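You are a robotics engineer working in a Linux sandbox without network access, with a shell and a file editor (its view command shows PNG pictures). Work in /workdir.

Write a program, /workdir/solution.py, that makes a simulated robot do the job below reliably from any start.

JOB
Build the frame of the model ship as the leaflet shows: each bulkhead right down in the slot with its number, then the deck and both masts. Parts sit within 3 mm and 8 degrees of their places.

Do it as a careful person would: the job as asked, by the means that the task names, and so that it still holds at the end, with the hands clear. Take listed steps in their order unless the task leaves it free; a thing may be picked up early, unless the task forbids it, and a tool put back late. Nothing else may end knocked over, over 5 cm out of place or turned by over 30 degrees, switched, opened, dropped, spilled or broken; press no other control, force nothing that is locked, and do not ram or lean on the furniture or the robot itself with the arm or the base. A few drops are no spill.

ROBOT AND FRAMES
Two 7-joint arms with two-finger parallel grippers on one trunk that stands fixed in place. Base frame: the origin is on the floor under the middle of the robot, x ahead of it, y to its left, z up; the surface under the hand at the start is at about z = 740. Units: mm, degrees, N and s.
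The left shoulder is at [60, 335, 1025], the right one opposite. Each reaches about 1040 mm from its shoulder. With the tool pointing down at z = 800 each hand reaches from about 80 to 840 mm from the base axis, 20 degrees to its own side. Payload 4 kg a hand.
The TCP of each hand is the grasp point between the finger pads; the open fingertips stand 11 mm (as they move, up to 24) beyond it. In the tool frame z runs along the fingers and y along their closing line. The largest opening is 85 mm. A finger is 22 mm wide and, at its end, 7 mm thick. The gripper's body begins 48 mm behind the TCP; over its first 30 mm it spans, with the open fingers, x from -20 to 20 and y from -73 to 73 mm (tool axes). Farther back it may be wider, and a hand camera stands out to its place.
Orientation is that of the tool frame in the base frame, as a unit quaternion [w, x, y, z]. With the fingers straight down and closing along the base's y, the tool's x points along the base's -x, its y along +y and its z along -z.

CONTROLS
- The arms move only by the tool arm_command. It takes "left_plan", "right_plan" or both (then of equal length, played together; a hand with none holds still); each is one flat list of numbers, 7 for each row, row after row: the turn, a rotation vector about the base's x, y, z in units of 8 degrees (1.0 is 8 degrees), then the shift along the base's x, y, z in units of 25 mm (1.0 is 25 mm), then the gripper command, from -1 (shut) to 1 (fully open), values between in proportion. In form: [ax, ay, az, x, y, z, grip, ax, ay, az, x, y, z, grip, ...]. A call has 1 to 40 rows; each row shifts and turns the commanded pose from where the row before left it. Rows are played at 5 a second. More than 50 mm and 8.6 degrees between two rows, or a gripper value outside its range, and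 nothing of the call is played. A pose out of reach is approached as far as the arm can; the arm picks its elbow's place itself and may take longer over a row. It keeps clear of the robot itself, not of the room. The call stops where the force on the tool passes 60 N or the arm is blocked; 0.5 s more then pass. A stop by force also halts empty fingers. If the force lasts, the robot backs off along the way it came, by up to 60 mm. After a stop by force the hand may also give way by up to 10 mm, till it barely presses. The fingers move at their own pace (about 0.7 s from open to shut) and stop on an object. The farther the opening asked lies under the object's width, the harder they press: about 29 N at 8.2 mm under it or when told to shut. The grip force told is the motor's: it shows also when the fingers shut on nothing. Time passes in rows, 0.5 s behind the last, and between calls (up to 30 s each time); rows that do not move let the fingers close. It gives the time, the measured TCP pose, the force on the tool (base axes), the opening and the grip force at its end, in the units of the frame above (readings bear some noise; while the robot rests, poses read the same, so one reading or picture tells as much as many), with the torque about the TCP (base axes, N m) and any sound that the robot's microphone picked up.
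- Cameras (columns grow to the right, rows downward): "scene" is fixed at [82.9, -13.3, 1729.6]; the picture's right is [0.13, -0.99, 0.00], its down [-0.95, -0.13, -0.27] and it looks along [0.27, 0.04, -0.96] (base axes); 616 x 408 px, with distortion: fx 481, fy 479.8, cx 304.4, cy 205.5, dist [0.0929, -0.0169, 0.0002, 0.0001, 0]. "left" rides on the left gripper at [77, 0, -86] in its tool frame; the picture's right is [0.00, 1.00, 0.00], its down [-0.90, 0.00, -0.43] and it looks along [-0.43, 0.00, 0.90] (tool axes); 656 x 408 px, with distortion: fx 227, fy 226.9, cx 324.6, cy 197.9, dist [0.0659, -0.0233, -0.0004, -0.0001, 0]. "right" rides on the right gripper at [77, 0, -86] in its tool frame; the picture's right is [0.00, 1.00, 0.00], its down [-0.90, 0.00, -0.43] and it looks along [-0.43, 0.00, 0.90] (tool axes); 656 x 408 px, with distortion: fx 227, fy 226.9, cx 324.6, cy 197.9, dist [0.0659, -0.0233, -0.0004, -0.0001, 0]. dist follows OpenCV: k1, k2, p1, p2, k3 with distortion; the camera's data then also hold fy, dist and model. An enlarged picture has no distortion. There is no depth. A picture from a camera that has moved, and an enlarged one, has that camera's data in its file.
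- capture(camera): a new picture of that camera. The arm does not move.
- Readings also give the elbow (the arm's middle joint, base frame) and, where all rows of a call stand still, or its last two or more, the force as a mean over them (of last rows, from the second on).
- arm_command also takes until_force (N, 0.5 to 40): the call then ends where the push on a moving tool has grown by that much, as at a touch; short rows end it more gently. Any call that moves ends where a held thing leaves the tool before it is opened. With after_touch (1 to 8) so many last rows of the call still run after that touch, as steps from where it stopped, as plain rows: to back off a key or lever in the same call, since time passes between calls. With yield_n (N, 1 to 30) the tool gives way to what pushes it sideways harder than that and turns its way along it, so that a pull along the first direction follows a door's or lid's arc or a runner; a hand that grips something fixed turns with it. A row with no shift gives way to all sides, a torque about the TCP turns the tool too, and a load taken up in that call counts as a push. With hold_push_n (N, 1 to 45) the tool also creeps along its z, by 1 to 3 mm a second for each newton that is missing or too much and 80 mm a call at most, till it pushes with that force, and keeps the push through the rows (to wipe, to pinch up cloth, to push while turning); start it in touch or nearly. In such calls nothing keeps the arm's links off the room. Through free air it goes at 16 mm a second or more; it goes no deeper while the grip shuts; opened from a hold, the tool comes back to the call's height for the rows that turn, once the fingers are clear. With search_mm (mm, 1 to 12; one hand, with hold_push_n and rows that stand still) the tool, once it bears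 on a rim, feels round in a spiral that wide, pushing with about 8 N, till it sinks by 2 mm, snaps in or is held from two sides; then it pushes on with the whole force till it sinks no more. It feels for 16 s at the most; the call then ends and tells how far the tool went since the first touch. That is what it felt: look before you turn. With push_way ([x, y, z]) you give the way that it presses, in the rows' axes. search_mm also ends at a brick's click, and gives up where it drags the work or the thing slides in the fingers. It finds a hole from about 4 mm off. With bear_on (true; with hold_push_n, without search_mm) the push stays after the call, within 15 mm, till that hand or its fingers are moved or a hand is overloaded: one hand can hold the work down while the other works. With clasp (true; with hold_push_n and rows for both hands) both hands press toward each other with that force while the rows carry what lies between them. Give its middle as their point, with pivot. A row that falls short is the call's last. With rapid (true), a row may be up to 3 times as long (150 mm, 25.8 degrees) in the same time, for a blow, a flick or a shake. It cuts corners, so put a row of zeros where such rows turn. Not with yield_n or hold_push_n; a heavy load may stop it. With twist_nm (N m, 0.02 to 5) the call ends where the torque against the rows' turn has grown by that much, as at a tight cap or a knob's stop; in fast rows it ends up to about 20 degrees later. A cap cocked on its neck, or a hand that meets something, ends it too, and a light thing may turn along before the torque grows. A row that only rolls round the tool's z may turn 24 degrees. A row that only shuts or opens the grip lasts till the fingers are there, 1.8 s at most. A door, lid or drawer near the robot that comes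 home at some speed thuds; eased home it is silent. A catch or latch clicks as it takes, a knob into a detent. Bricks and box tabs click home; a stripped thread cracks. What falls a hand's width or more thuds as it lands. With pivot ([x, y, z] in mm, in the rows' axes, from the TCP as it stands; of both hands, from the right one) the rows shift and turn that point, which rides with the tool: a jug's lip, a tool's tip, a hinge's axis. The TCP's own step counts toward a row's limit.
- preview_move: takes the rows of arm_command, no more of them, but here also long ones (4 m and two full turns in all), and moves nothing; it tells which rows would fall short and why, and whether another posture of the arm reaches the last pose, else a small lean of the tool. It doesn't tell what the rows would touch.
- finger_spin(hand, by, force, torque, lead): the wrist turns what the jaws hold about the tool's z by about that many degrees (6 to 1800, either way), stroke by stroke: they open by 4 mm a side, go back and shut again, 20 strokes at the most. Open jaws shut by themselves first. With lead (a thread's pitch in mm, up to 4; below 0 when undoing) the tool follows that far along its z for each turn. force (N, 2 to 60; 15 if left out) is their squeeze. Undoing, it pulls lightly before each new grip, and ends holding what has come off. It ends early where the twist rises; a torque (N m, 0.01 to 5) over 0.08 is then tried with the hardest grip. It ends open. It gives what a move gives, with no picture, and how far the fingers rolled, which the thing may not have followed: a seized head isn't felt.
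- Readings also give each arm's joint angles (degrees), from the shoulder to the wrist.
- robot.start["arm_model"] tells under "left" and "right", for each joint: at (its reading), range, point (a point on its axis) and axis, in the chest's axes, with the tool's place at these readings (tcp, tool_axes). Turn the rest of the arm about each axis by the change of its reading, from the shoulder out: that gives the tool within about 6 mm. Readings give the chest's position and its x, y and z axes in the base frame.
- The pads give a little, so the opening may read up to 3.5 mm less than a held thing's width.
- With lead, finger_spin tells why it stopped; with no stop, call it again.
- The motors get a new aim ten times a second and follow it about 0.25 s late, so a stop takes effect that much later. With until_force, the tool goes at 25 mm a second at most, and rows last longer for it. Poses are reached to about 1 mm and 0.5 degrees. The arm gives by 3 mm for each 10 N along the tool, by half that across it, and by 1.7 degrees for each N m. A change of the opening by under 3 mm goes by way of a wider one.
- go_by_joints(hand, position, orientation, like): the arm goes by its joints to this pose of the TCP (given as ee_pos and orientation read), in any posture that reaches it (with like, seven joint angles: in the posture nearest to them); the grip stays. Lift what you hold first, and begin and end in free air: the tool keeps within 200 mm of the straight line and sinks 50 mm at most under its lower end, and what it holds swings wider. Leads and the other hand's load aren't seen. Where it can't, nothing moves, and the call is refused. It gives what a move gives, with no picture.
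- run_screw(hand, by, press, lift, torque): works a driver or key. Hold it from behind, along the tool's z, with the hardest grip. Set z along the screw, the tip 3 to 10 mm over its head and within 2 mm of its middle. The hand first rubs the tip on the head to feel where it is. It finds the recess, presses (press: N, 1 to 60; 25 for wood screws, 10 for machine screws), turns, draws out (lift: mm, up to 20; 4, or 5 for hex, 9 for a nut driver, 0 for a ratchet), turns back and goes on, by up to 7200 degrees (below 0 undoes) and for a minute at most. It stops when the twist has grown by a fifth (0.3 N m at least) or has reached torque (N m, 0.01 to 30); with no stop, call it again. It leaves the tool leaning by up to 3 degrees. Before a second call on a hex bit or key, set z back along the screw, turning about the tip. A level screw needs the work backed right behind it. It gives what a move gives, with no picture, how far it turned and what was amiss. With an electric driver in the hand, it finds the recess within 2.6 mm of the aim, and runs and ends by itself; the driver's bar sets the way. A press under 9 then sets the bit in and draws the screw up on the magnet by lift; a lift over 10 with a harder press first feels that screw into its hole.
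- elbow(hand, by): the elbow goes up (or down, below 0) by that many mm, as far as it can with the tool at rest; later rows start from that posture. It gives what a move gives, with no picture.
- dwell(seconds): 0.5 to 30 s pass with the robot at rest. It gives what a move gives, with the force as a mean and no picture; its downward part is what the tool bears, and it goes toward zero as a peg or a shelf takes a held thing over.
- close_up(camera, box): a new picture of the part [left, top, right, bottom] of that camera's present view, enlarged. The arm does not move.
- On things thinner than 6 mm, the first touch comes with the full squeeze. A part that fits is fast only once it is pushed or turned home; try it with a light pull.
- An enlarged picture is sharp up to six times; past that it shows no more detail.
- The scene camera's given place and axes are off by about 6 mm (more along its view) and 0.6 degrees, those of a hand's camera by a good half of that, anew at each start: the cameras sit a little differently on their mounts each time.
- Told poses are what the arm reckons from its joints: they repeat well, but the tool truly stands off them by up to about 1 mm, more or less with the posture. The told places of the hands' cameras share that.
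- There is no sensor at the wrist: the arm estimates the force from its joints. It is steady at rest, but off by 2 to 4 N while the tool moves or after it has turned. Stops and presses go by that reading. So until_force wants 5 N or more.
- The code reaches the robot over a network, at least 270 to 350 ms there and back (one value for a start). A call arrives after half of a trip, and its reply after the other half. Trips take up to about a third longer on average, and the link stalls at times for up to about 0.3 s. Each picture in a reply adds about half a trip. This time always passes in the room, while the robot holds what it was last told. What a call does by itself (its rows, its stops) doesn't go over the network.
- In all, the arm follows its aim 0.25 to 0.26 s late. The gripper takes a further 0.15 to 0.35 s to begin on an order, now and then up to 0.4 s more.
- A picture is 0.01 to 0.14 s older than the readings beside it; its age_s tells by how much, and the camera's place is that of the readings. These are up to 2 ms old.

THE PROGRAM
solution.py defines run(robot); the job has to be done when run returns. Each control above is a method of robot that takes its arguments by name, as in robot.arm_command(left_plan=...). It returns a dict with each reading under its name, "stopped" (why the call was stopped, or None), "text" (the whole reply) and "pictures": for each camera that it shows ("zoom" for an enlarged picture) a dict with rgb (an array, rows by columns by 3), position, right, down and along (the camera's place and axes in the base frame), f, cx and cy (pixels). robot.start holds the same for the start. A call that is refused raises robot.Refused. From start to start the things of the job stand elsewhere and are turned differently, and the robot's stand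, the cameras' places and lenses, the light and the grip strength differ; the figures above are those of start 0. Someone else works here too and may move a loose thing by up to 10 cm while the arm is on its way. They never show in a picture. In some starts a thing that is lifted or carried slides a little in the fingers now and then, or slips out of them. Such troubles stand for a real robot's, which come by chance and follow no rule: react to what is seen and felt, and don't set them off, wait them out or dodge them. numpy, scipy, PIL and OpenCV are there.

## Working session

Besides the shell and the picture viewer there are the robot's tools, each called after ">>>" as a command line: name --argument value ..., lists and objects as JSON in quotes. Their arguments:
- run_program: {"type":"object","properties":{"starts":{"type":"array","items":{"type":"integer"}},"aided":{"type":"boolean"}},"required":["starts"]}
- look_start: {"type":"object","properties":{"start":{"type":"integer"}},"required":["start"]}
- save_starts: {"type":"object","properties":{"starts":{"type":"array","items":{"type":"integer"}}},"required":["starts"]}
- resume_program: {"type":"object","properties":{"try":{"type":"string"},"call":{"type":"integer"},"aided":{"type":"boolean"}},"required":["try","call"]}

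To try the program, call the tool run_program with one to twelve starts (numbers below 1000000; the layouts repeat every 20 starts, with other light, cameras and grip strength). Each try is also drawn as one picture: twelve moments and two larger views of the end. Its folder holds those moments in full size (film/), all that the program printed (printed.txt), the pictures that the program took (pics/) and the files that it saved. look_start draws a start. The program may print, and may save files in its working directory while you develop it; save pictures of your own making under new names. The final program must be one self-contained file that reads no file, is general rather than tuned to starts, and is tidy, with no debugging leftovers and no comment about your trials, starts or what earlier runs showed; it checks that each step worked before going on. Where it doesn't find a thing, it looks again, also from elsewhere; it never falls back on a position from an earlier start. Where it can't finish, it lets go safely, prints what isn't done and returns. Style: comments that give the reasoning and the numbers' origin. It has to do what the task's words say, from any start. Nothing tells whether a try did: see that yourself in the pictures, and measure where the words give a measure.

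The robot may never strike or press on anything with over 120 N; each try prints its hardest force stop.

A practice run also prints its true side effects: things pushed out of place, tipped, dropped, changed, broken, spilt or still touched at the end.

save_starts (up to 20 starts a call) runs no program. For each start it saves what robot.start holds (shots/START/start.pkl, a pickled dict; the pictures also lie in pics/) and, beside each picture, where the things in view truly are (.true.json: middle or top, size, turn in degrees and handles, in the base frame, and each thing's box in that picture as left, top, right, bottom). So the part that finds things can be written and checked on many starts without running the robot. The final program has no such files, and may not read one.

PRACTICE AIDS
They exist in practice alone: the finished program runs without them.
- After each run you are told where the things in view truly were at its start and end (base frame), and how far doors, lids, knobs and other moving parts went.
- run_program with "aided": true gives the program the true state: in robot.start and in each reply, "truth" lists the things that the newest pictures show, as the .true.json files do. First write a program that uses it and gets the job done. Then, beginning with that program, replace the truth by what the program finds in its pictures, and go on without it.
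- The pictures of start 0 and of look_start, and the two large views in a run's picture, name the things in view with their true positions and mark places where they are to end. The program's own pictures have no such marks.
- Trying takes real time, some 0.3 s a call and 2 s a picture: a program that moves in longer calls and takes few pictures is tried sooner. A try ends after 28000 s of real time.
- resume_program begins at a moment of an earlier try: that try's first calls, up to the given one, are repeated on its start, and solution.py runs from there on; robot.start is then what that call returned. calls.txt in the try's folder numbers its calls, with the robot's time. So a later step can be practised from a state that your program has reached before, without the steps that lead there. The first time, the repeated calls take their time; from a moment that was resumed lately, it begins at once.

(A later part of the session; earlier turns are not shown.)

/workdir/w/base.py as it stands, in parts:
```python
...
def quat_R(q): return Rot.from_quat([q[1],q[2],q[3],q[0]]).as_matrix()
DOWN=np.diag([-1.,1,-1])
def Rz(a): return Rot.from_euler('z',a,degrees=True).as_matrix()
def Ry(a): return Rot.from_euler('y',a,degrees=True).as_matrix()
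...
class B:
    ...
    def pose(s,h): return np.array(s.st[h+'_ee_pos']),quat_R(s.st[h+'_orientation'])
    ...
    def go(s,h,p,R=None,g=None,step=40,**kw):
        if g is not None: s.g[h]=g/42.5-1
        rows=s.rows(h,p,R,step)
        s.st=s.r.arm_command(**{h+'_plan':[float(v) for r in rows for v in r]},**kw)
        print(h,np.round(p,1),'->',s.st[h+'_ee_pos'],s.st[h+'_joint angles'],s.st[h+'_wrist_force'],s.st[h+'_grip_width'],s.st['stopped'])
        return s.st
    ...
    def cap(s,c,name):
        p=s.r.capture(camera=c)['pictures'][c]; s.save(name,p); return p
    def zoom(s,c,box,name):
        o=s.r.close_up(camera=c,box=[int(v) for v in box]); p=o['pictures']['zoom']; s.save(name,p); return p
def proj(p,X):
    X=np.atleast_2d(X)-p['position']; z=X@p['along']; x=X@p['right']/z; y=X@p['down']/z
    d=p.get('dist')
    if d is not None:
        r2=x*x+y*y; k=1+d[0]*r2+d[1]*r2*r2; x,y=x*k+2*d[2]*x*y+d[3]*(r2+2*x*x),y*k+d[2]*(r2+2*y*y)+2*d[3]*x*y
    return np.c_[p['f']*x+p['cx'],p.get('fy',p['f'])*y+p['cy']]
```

>>> run_program --starts '[4]' --aided true

```text
start 4: the program ran to its end; ended at 10 s after 12 calls; force stops 0; side effects: none; picture: runs/002_start4/film.png
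truly, at the start (base frame, mm): bulkhead middle [435.0, 318.0, 796.0], turned 0.0 degrees; bulkhead middle [539.0, -218.0, 794.0], turned 0.0 degrees; bulkhead middle [383.0, -218.0, 793.0], turned 0.0 degrees; bulkhead middle [487.0, 318.0, 792.0], turned 0.0 degrees; bulkhead middle [487.0, -218.0, 793.0], turned 0.0 degrees; bulkhead middle [383.0, 318.0, 793.0], turned 0.0 degrees; bulkhead middle [539.0, 318.0, 794.0], turned 0.0 degrees; bulkhead middle [435.0, -218.0, 796.0], turned 0.0 degrees; deck middle [353.0, 49.0, 768.0], turned -90.0 degrees; tall mast middle [315.0, 265.0, 819.0], turned -90.0 degrees; short mast middle [315.0, -165.0, 805.0], turned -90.0 degrees; keel middle [493.0, 50.0, 798.0], turned -90.0 degrees; ship project board middle [425.0, 50.0, 770.0], turned -90.0 degrees; ship leaflet middle [723.0, 49.0, 873.0], turned -100.0 degrees; red tape gun middle [669.0, -506.0, 769.0], turned 10.0 degrees
truly, at the end (base frame, mm): bulkhead middle [435.0, 318.0, 796.0], turned 0.0 degrees; bulkhead middle [539.0, -218.0, 794.0], turned 0.0 degrees; bulkhead middle [383.0, -218.0, 793.0], turned 0.0 degrees; bulkhead middle [487.0, 318.0, 792.0], turned 0.0 degrees; bulkhead middle [487.0, -218.0, 793.0], turned 0.0 degrees; bulkhead middle [383.0, 318.0, 793.0], turned 0.0 degrees; bulkhead middle [539.0, 318.0, 794.0], turned 0.0 degrees; bulkhead middle [435.0, -218.0, 796.0], turned 0.0 degrees; deck middle [353.0, 49.0, 768.0], turned -90.0 degrees; tall mast middle [315.0, 265.0, 819.0], turned -90.0 degrees; short mast middle [315.0, -165.0, 805.0], turned -90.0 degrees; brown carton left wall middle [425.0, -695.0, 749.0], turned to 2.0 degrees (shut 90.0, open 0.0); red tape gun middle [669.0, -506.0, 769.0], turned 10.0 degrees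; brown carton left top flap middle [515.0, -695.0, 749.0], turned to 0.0 degrees (shut 90.0, open 0.0); address label middle [660.0, -690.0, 815.0], turned -90.0 degrees; brown carton left bottom flap middle [335.0, -695.0, 749.0], turned to 0.0 degrees (shut 90.0, open 0.0)
truly, parts that move: brown carton left wall turns from 90 (shut) to 0 (open) degrees: 2 at the start, 2 to 2 on the way, 2 at the end; brown carton left top flap turns from 90 (shut) to 0 (open) degrees: 0 at the start, 0 to 0 on the way, 0 at the end; brown carton left bottom flap turns from 90 (shut) to 0 (open) degrees: 0 at the start, 0 to 0 on the way, 0 at the end
}, {'name': 'red tape gun', 'centre': [669.0, -506.0, 769.0], 'size': [307.0, 125.0, 58.0], 'yaw': 10.0, 'tilt': 0, 'foot_top_z': [740.0, 798.0], 'handles': [[580.0, -539.0, 769.0]]}]
{'position': array([  93. ,   -7.9, 1704.9]), 'right': array([ 0.335 , -0.9422,  0.    ]), 'down': array([-0.8915, -0.3169, -0.3237]), 'along': array([ 0.305 ,  0.1084, -0.9461]), 'f': 1056.2, 'cx': 142.8, 'cy': 499.4, 'age_s': 0.101, 'rgb': (411, 616, 3)}
{'position': array([  93. ,   -7.9, 1704.9]), 'right': array([ 0.335 , -0.9422,  0.    ]), 'down': array([-0.8915, -0.3169, -0.3237]), 'along': array([ 0.305 ,  0.1084, -0.9461]), 'f': 2234.8, 'cx': 146.0, 'cy': 1056.8, 'age_s': 0.077, 'rgb': (411, 616, 3)}
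{'position': array([  93. ,   -7.9, 1704.9]), 'right': array([ 0.335 , -0.9422,  0.    ]), 'down': array([-0.8915, -0.3169, -0.3237]), 'along': array([ 0.305 ,  0.1084, -0.9461]), 'f': 2234.0, 'cx': -295.9, 'cy': 928.6, 'age_s': 0.073, 'rgb': (411, 616, 3)}
{'position': array([  93. ,   -7.9, 1704.9]), 'right': array([ 0.335 , -0.9422,  0.    ]), 'down': array([-0.8915, -0.3169, -0.3237]), 'along': array([ 0.305 ,  0.1084, -0.9461]), 'f': 2221.4, 'cx': 202.7, 'cy': 817.1, 'age_s': 0.059, 'rgb': (411, 616, 3)}
{'position': array([  93. ,   -7.9, 1704.9]), 'right': array([ 0.335 , -0.9422,  0.    ]), 'down': array([-0.8915, -0.3169, -0.3237]), 'along': array([ 0.305 ,  0.1084, -0.9461]), 'f': 2216.2, 'cx': -183.5, 'cy': 637.4, 'age_s': 0.102, 'rgb': (411, 616, 3)}
{'position': array([  93. ,   -7.9, 1704.9]), 'right': array([ 0.335 , -0.9422,  0.    ]), 'down': array([-0.8915, -0.3169, -0.3237]), 'along': array([ 0.305 ,  0.1084, -0.9461]), 'f': 1475.0, 'cx': 190.9, 'cy': 326.3, 'age_s': 0.088, 'rgb': (411, 616, 3)}
{'position': array([  93. ,   -7.9, 1704.9]), 'right': array([ 0.335 , -0.9422,  0.    ]), 'down': array([-0.8915, -0.3169, -0.3237]), 'along': array([ 0.305 ,  0.1084, -0.9461]), 'f': 1607.3, 'cx': 255.8, 'cy': 121.3, 'age_s': 0.074, 'rgb': (411, 616, 3)}
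{'position': array([  93. ,   -7.9, 1704.9]), 'right': array([ 0.335 , -0.9422,  0.    ]), 'down': array([-0.8915, -0.3169, -0.3237]), 'along': array([ 0.305 ,  0.1084, -0.9461]), 'f': 1772.6, 'cx': 631.3, 'cy': 441.4, 'age_s': 0.06, 'rgb': (411, 616, 3)}
{'position': array([  93. ,   -7.9, 1704.9]), 'right': array([ 0.335 , -0.9422,  0.    ]), 'down': array([-0.8915, -0.3169, -0.3237]), 'along': array([ 0.305 ,  0.1084, -0.9461]), 'f': 1769.8, 'cx': -280.1, 'cy': 141.8, 'age_s': 0.092, 'rgb': (411, 616, 3)}
```

```bash
cd /workdir; ls runs/002_start4 runs/002_start4/*/ | head -70; head -c 2500 runs/002_start4/printed.txt; cat runs/002_start4/calls.txt; cat > w/mont.py <<'EOF'
import sys,cv2,numpy as np
out,cols=sys.argv[1],int(sys.argv[2]); fs=sys.argv[3:]
ims=[cv2.imread(f) for f in fs]
h=max(i.shape[0] for i in ims); w=max(i.shape[1] for i in ims)
rows=(len(ims)+cols-1)//cols
M=np.zeros((rows*h,cols*w,3),np.uint8)
for k,(i,f) in enumerate(zip(ims,fs)):
    i=i.copy(); cv2.putText(i,f.split('/')[-1][:-4],(4,14),0,0.5,(0,255,255),1)
    M[k//cols*h:k//cols*h+i.shape[0],k%cols*w:k%cols*w+i.shape[1]]=i
cv2.imwrite(out,M)
EOF
```

```text
runs/002_start4:
calls.txt
film
film.png
pics
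printed.txt
s_all.pkl
s_all.png
solution.py
z_deck.pkl
z_deck.png
z_keel.pkl
z_keel.png
z_leaf.pkl
z_leaf.png
z_leafa.pkl
z_leafa.png
z_leafb.pkl
z_leafb.png
z_leafc.pkl
z_leafc.png
z_leafd.pkl
z_leafd.png
z_rl.pkl
z_rl.png
z_rr.pkl
z_rr.png

runs/002_start4/film/:
00_0s.png
01_0s.png
02_0s.png
03_5s.png
04_5s.png
05_5s.png
06_5s.png
07_5s.png
08_5s.png
09_10s.png
10_10s.png
11_10s.png

runs/002_start4/pics/:
000_left.json
000_left.png
000_right.json
000_right.png
000_scene.json
000_scene.png
003_scene.json
003_scene.png
004_zoom.json
004_zoom.png
005_zoom.json
005_zoom.png
006_zoom.json
006_zoom.png
007_zoom.json
007_zoom.png
008_zoom.json
008_zoom.png
009_zoom.json
009_zoom.png
010_zoom.json
010_zoom.png
011_zoom.json
011_zoom.png
012_zoom.json
012_zoom.png
left [ 450  480 1050] -> [450.4, 480.1, 1050.4] [-67.3, 39.8, -86.2, 85.9, 39.6, 90.7, 162.8] [0.7, -0.4, -0.1] 85.3 None
t: 2.4
left_ee_pos: [450.4, 480.1, 1050.4]
left_orientation: [0.0, -0.001, 1.0, -0.001]
left_wrist_force: [0.7, -0.4, -0.1]
left_torque: [0.0, 0.22, -0.01]
left_grip_width: 85.3
left_grip_force: 0.1
left_joint angles: [-67.3, 39.8, -86.2, 85.9, 39.6, 90.7, 162.8]
left_elbow: [152.0, 578.1, 1351.9]
right_ee_pos: [502.2, -208.1, 1007.9]
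right_orientation: [0.001, 0.0, 1.0, -0.001]
right_wrist_force: [0.0, -0.2, -1.2]
right_torque: [-0.03, 0.05, 0.0]
right_grip_width: 85.3
right_grip_force: 0.0
right_joint angles: [-18.7, 32.9, -57.0, 84.3, 27.9, 77.8, 140.1]
right_elbow: [270.1, -410.0, 1381.1]
left joints allow a turn about the tool's z of: [30.0, -360.0]
chest position: [-0.2, 0.0, 1024.8]
chest axes: [[1.0, 0.0001, 0.0], [-0.0001, 1.0, 0.0], [0.0, 0.0, 1.0]]
dict_keys(['stopped', 'text', 't', 'left_ee_pos', 'left_orientation', 'left_wrist_force', 'left_torque', 'left_grip_width', 'left_grip_force', 'left_joint angles', 'left_elbow', 'right_ee_pos', 'right_orientation', 'right_wrist_force', 'right_torque', 'right_grip_width', 'right_grip_force', 'right_joint angles', 'right_elbow', "left joints allow a turn about the tool's z of", 'chest position', 'chest axes', 'truth', 'pictures']) dict_keys([])
right [ 450 -480 1050] -> [449.9, -481.0, 1050.6] [-66.7, 34.1, -77.6, 86.1, 33.2, 86.2, 169.3] [-0.1, 0.9, -0.2] 85.3 None
[{'name': 'bulkhead', 'centre': [435.0, 318.0, 796.0], 'size': [5.0, 52.0, 53.0], 'yaw': 0.0, 'tilt': 0, 'foot_top_z': [770.0, 823.0]}, {'name': 'bulkhead', 'centre': [539.0, -218.0, 794.0], 'size': [5.0, 72.0, 57.0], 'yaw': 0.0, 'tilt': 0, 'foot_top_z': [766.0, 823.0]}, {'name': 'bulkhead', 'centre': [383.0, -218.0, 793.0], 'size': [5.0, 86.0, 60.0], 'yaw': 0.0, 'tilt': 0, 'foot_top_z': [763.0, 823.0]}, {'name': 'bulkhead', 'centre': [487.0, 318.0, 792.0], 'size': [5.0, 96.0, 61.0], 'yaw': 0.0, 'tilt': 0, 'foot_top_z': [762.0, 823.0]}, {'name': 'bulkhead', 'centre': [487.0, -218.0, 793.0], 'size': [5.0, 90.0, 60.0], 'yaw': 0.0, 'tilt': 0, 'foot_top_z': [763.0, 823.0]}, {'name': 'bulkhead', 'centre': [383.0, 318.0, 793.0], 'size': [5.0, 78.0, 59.0], 'yaw': 0.0, 'tilt': 0, 'foot_top_z':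 [764.0, 823.0]}, {'name': 'bulkhead', 'centre': [539.0, 318.0, 794.0], 'size': [5.0, 62.0, 57.0], 'yaw': 0.0, 'tilt': 0, 'foot_top_z': [766.0, 823.0]}, {'name': 'bulkhead', 'centre': [435.0, -218.0, 796.0], 'size': [5.0, 44.0, 54.0], 'yaw':1 2.4 s arm_command
2 4.9 s arm_command
3 5.2 s capture
4 5.8 s close_up
5 6.3 s close_up
6 6.8 s close_up
7 7.3 s close_up
8 7.8 s close_up
9 8.4 s close_up
10 8.9 s close_up
11 9.4 s close_up
12 9.9 s close_up
```

```bash
cd /workdir; d=runs/002_start4; python3 w/mont.py w/a.png 3 $d/z_leaf.png $d/z_leafa.png $d/z_leafb.png $d/z_keel.png $d/z_leafc.png $d/z_leafd.png $d/z_deck.png $d/z_rl.png $d/z_rr.png
```

```text
(no output)
```

View /workdir/w/a.png

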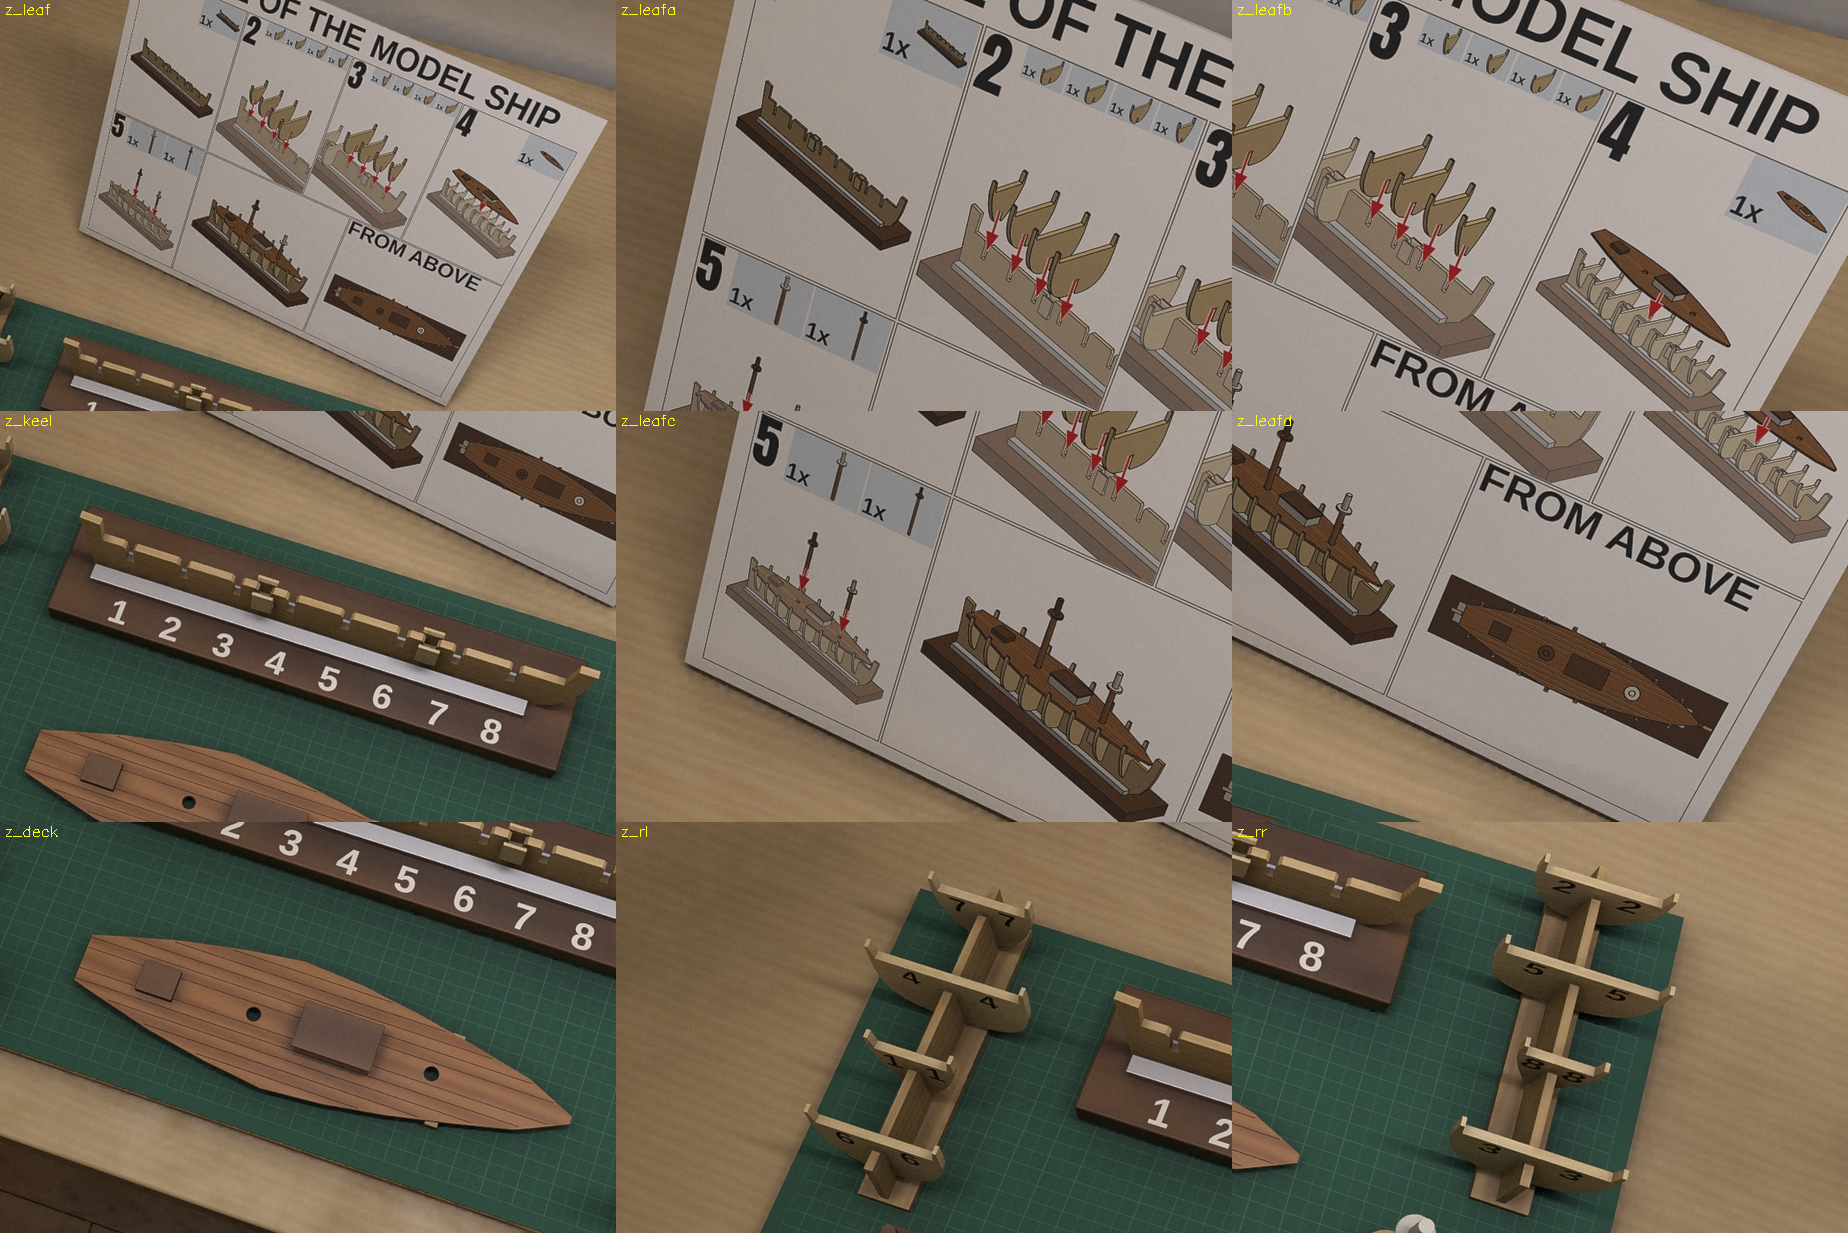

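```bash
cd /workdir; cat >> w/base.py <<'EOF'
def campose(b,h):
    s=b.r.start; c=s['pictures'][h]
    p0,R0=np.array(s[h+'_ee_pos']),quat_R(s[h+'_orientation'])
    p,R=b.pose(h); M=R@R0.T
    o=dict(c); o['position']=p+M@(c['position']-p0)
    for k in('right','down','along'): o[k]=M@c[k]
    return o
def zat(b,h,X,half,name):
    c=campose(b,h) if h!='scene' else b.r.start['pictures']['scene']
    X=np.array(X,float); u=proj(c,X)[0]; H,W=c['rgb'].shape[:2]
    r=half*c['f']/((X-c['position'])@c['along']); r=min(r,H/2); w=r*W/H
    u=np.clip(u,[w,r],[W-w,H-r])
    return b.zoom(h,[u[0]-w,u[1]-r,u[0]+w,u[1]+r],name)
EOF
cat w/base.py > solution.py; cat >> solution.py <<'EOF'
def run(robot):
    b=B(robot)
    O=np.array([425,50,0.])
    P=lambda x,y,z:O+[x,y,z]
    b.go('right',[450,-480,1050])
    # straight above the keel
    for i,y in enumerate([130,40,-50,-140]):
        b.go('left',P(68+77,y,905),DOWN,g=85)
        if i==1: b.cap('left','k_top_full')
        zat(b,'left',P(68,y,820),35,f'k_top{i}')
    R=Ry(-35)@DOWN
    for i,y in enumerate([-140,-50,40,130]):
        b.go('left',P(10,y,880),R)
        if i==1: b.cap('left','k_side_full')
        zat(b,'left',P(68,y,805),45,f'k_side{i}')
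    b.go('left',P(0,100,950),DOWN)
    for i,y in enumerate([90,0,-90]):
        b.go('left',P(-72+77,y,900),DOWN)
        zat(b,'left',P(-72,y,765),50,f'd_top{i}')
    b.go('left',P(-100,0,900),R)
    b.cap('left','d_side_full')
    zat(b,'left',P(-72,0,765),50,'d_side0')
    zat(b,'left',P(-72,110,765),50,'d_side1')
    zat(b,'left',P(-72,-110,765),50,'d_side2')
    b.go('left',P(-110,140,940),Rz(90)@R)
    b.cap('left','m_full')
    zat(b,'left',P(-110,215,830),70,'m_tall')
    b.go('left',P(0,250,950),DOWN)
    b.go('left',P(20,280,890),R)
    b.cap('left','r_full')
    zat(b,'left',P(10,268,795),40,'r_1')
    zat(b,'left',P(62,268,795),40,'r_4')
    b.go('left',P(20,300,980),DOWN)
    b.go('right',P(-110,-140,940),Rz(-90)@R)
    zat(b,'right',P(-110,-215,815),60,'m_short')
EOF
```

```text
(no output)
```

>>> run_program --starts '[4]'

```text
start 4: the program ran to its end; ended at 54 s after 42 calls; force stops 0; side effects: none; picture: runs/003_start4/film.png
truly, at the start (base frame, mm): bulkhead middle [435.0, 318.0, 796.0], turned 0.0 degrees; bulkhead middle [539.0, -218.0, 794.0], turned 0.0 degrees; bulkhead middle [383.0, -218.0, 793.0], turned 0.0 degrees; bulkhead middle [487.0, 318.0, 792.0], turned 0.0 degrees; bulkhead middle [487.0, -218.0, 793.0], turned 0.0 degrees; bulkhead middle [383.0, 318.0, 793.0], turned 0.0 degrees; bulkhead middle [539.0, 318.0, 794.0], turned 0.0 degrees; bulkhead middle [435.0, -218.0, 796.0], turned 0.0 degrees; deck middle [353.0, 49.0, 768.0], turned -90.0 degrees; tall mast middle [315.0, 265.0, 819.0], turned -90.0 degrees; short mast middle [315.0, -165.0, 805.0], turned -90.0 degrees; keel middle [493.0, 50.0, 798.0], turned -90.0 degrees; ship project board middle [425.0, 50.0, 770.0], turned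 -90.0 degrees; ship leaflet middle [723.0, 49.0, 873.0], turned -100.0 degrees; red tape gun middle [669.0, -506.0, 769.0], turned 10.0 degrees
truly, at the end (base frame, mm): bulkhead middle [435.0, 318.0, 796.0], turned 0.0 degrees; bulkhead middle [539.0, -218.0, 794.0], turned 0.0 degrees; bulkhead middle [383.0, -218.0, 793.0], turned 0.0 degrees; bulkhead middle [487.0, 318.0, 792.0], turned 0.0 degrees; bulkhead middle [487.0, -218.0, 793.0], turned 0.0 degrees; bulkhead middle [383.0, 318.0, 793.0], turned 0.0 degrees; bulkhead middle [539.0, 318.0, 794.0], turned 0.0 degrees; bulkhead middle [435.0, -218.0, 796.0], turned 0.0 degrees; deck middle [353.0, 49.0, 768.0], turned -90.0 degrees; tall mast middle [315.0, 265.0, 819.0], turned -90.0 degrees; short mast middle [315.0, -165.0, 805.0], turned -90.0 degrees; ship project board middle [425.0, 50.0, 770.0], turned -90.0 degrees; keel middle [493.0, 50.0, 798.0], turned -90.0 degrees; ship leaflet middle [723.0, 49.0, 873.0], turned -100.0 degrees
truly, parts that move: brown carton left wall turns from 90 (shut) to 0 (open) degrees: 2 at the start, 2 to 2 on the way, 2 at the end; brown carton left top flap turns from 90 (shut) to 0 (open) degrees: 0 at the start, 0 to 0 on the way, 0 at the end
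right [ 450 -480 1050] -> [450.1, -480.0, 1050.7] [-66.6, 34.1, -77.7, 86.2, 33.2, 86.1, 169.1] [0.9, 2.1, -2.0] 85.3 None
left [570. 180. 905.] -> [570.2, 179.8, 904.1] [-13.6, 52.0, -61.6, 79.2, 45.7, 75.5, 130.3] [0.1, 0.7, 0.6] 85.3 None
left [570.  90. 905.] -> [570.3, 90.3, 905.5] [-1.4, 54.7, -60.3, 71.3, 46.3, 78.7, 124.3] [-0.6, 0.4, 0.1] 85.3 None
left [570.   0. 905.] -> [569.2, -0.5, 904.8] [11.1, 58.2, -57.5, 59.9, 46.2, 82.2, 121.6] [0.2, -0.1, -0.7] 85.3 None
left [570. -90. 905.] -> [570.2, -89.7, 905.4] [25.5, 64.1, -53.9, 40.3, 46.8, 89.6, 123.0] [1.0, -0.4, -0.1] 85.3 None
left [435. -90. 880.] -> [435.3, -90.1, 880.3] [49.5, 38.7, -22.9, 100.3, 67.5, 50.2, 65.3] [0.2, -1.3, -1.4] 85.3 None
left [435.   0. 880.] -> [435.1, -0.1, 880.1] [43.9, 31.2, -20.6, 115.5, 73.9, 42.2, 58.8] [0.3, -2.5, -2.5] 85.3 None
left [435.  90. 880.] -> [435.3, 90.0, 880.0] [37.1, 24.5, -17.2, 128.6, 84.9, 34.0, 51.7] [0.3, -1.0, -2.3] 85.3 None
left [435. 180. 880.] -> [434.0, 179.5, 879.8] [25.9, 18.8, -13.8, 139.6, 105.3, 26.0, 41.8] [0.4, -1.8, -3.2] 85.3 None
left [425. 150. 950.] -> [425.1, 149.8, 949.8] [-5.0, 25.3, -43.7, 101.0, 19.6, 61.4, 135.1] [0.6, -0.1, -1.5] 85.3 None
left [430. 140. 900.] -> [429.7, 140.5, 899.9] [-1.1, 30.5, -40.7, 103.8, 23.9, 54.8, 130.0] [-0.1, -0.9, 0.1] 85.3 None
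left [430.  50. 900.] -> [431.0, 49.8, 899.5] [12.2, 35.9, -39.1, 94.3, 25.5, 59.4, 120.4] [0.5, 1.0, -0.4] 85.3 None
left [430. -40. 900.] -> [429.6, -40.0, 900.1] [24.0, 41.7, -37.5, 82.6, 27.0, 64.5, 113.9] [0.4, 0.5, -0.3] 85.3 None
left [325.  50. 900.] -> [325.2, 50.2, 900.5] [71.3, 18.4, -1.1, 130.6, 63.3, 37.9, 53.8] [-0.4, -0.6, -2.4] 85.3 None
left [315. 190. 940.] -> [315.6, 190.8, 940.0] [59.4, 24.8, 11.3, 108.4, 18.7, 75.1, 33.0] [-1.3, 0.2, 3.9] 85.3 None
left [425. 300. 950.] -> [425.5, 299.5, 949.0] [-16.1, 16.4, -25.9, 108.5, 8.4, 57.0, 166.6] [0.7, 0.3, 0.2] 85.3 None
left [445. 330. 890.] -> [447.1, 330.0, 892.0] [2.0, 12.0, 2.9, 144.8, 5.4, -11.3, 175.2] [-0.2, -2.8, -0.9] 85.3 None
left [445. 350. 980.] -> [442.8, 350.1, 979.5] [-23.0, 15.6, -25.0, 102.9, 7.5, 62.4, 175.0] [0.0, 0.0, -1.4] 85.3 None
right [315. -90. 940.] -> [314.4, -90.0, 939.9] [45.6, 35.6, -20.5, 91.1, 25.2, 89.5, 16.1] [1.5, 1.8, -1.2] 85.3 None
```

```bash
cd /workdir; d=runs/003_start4; python3 w/mont.py w/a.png 3 $d/k_top{0,1,2,3}.png $d/k_top_full.png $d/k_side{0,1,2,3}.png;  python3 w/mont.py w/b.png 3 $d/d_top{0,1,2}.png $d/d_side{0,1,2}.png $d/m_tall.png $d/m_short.png $d/r_1.png $d/r_4.png $d/r_full.png $d/k_side_full.png
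```

```text
(no output)
```

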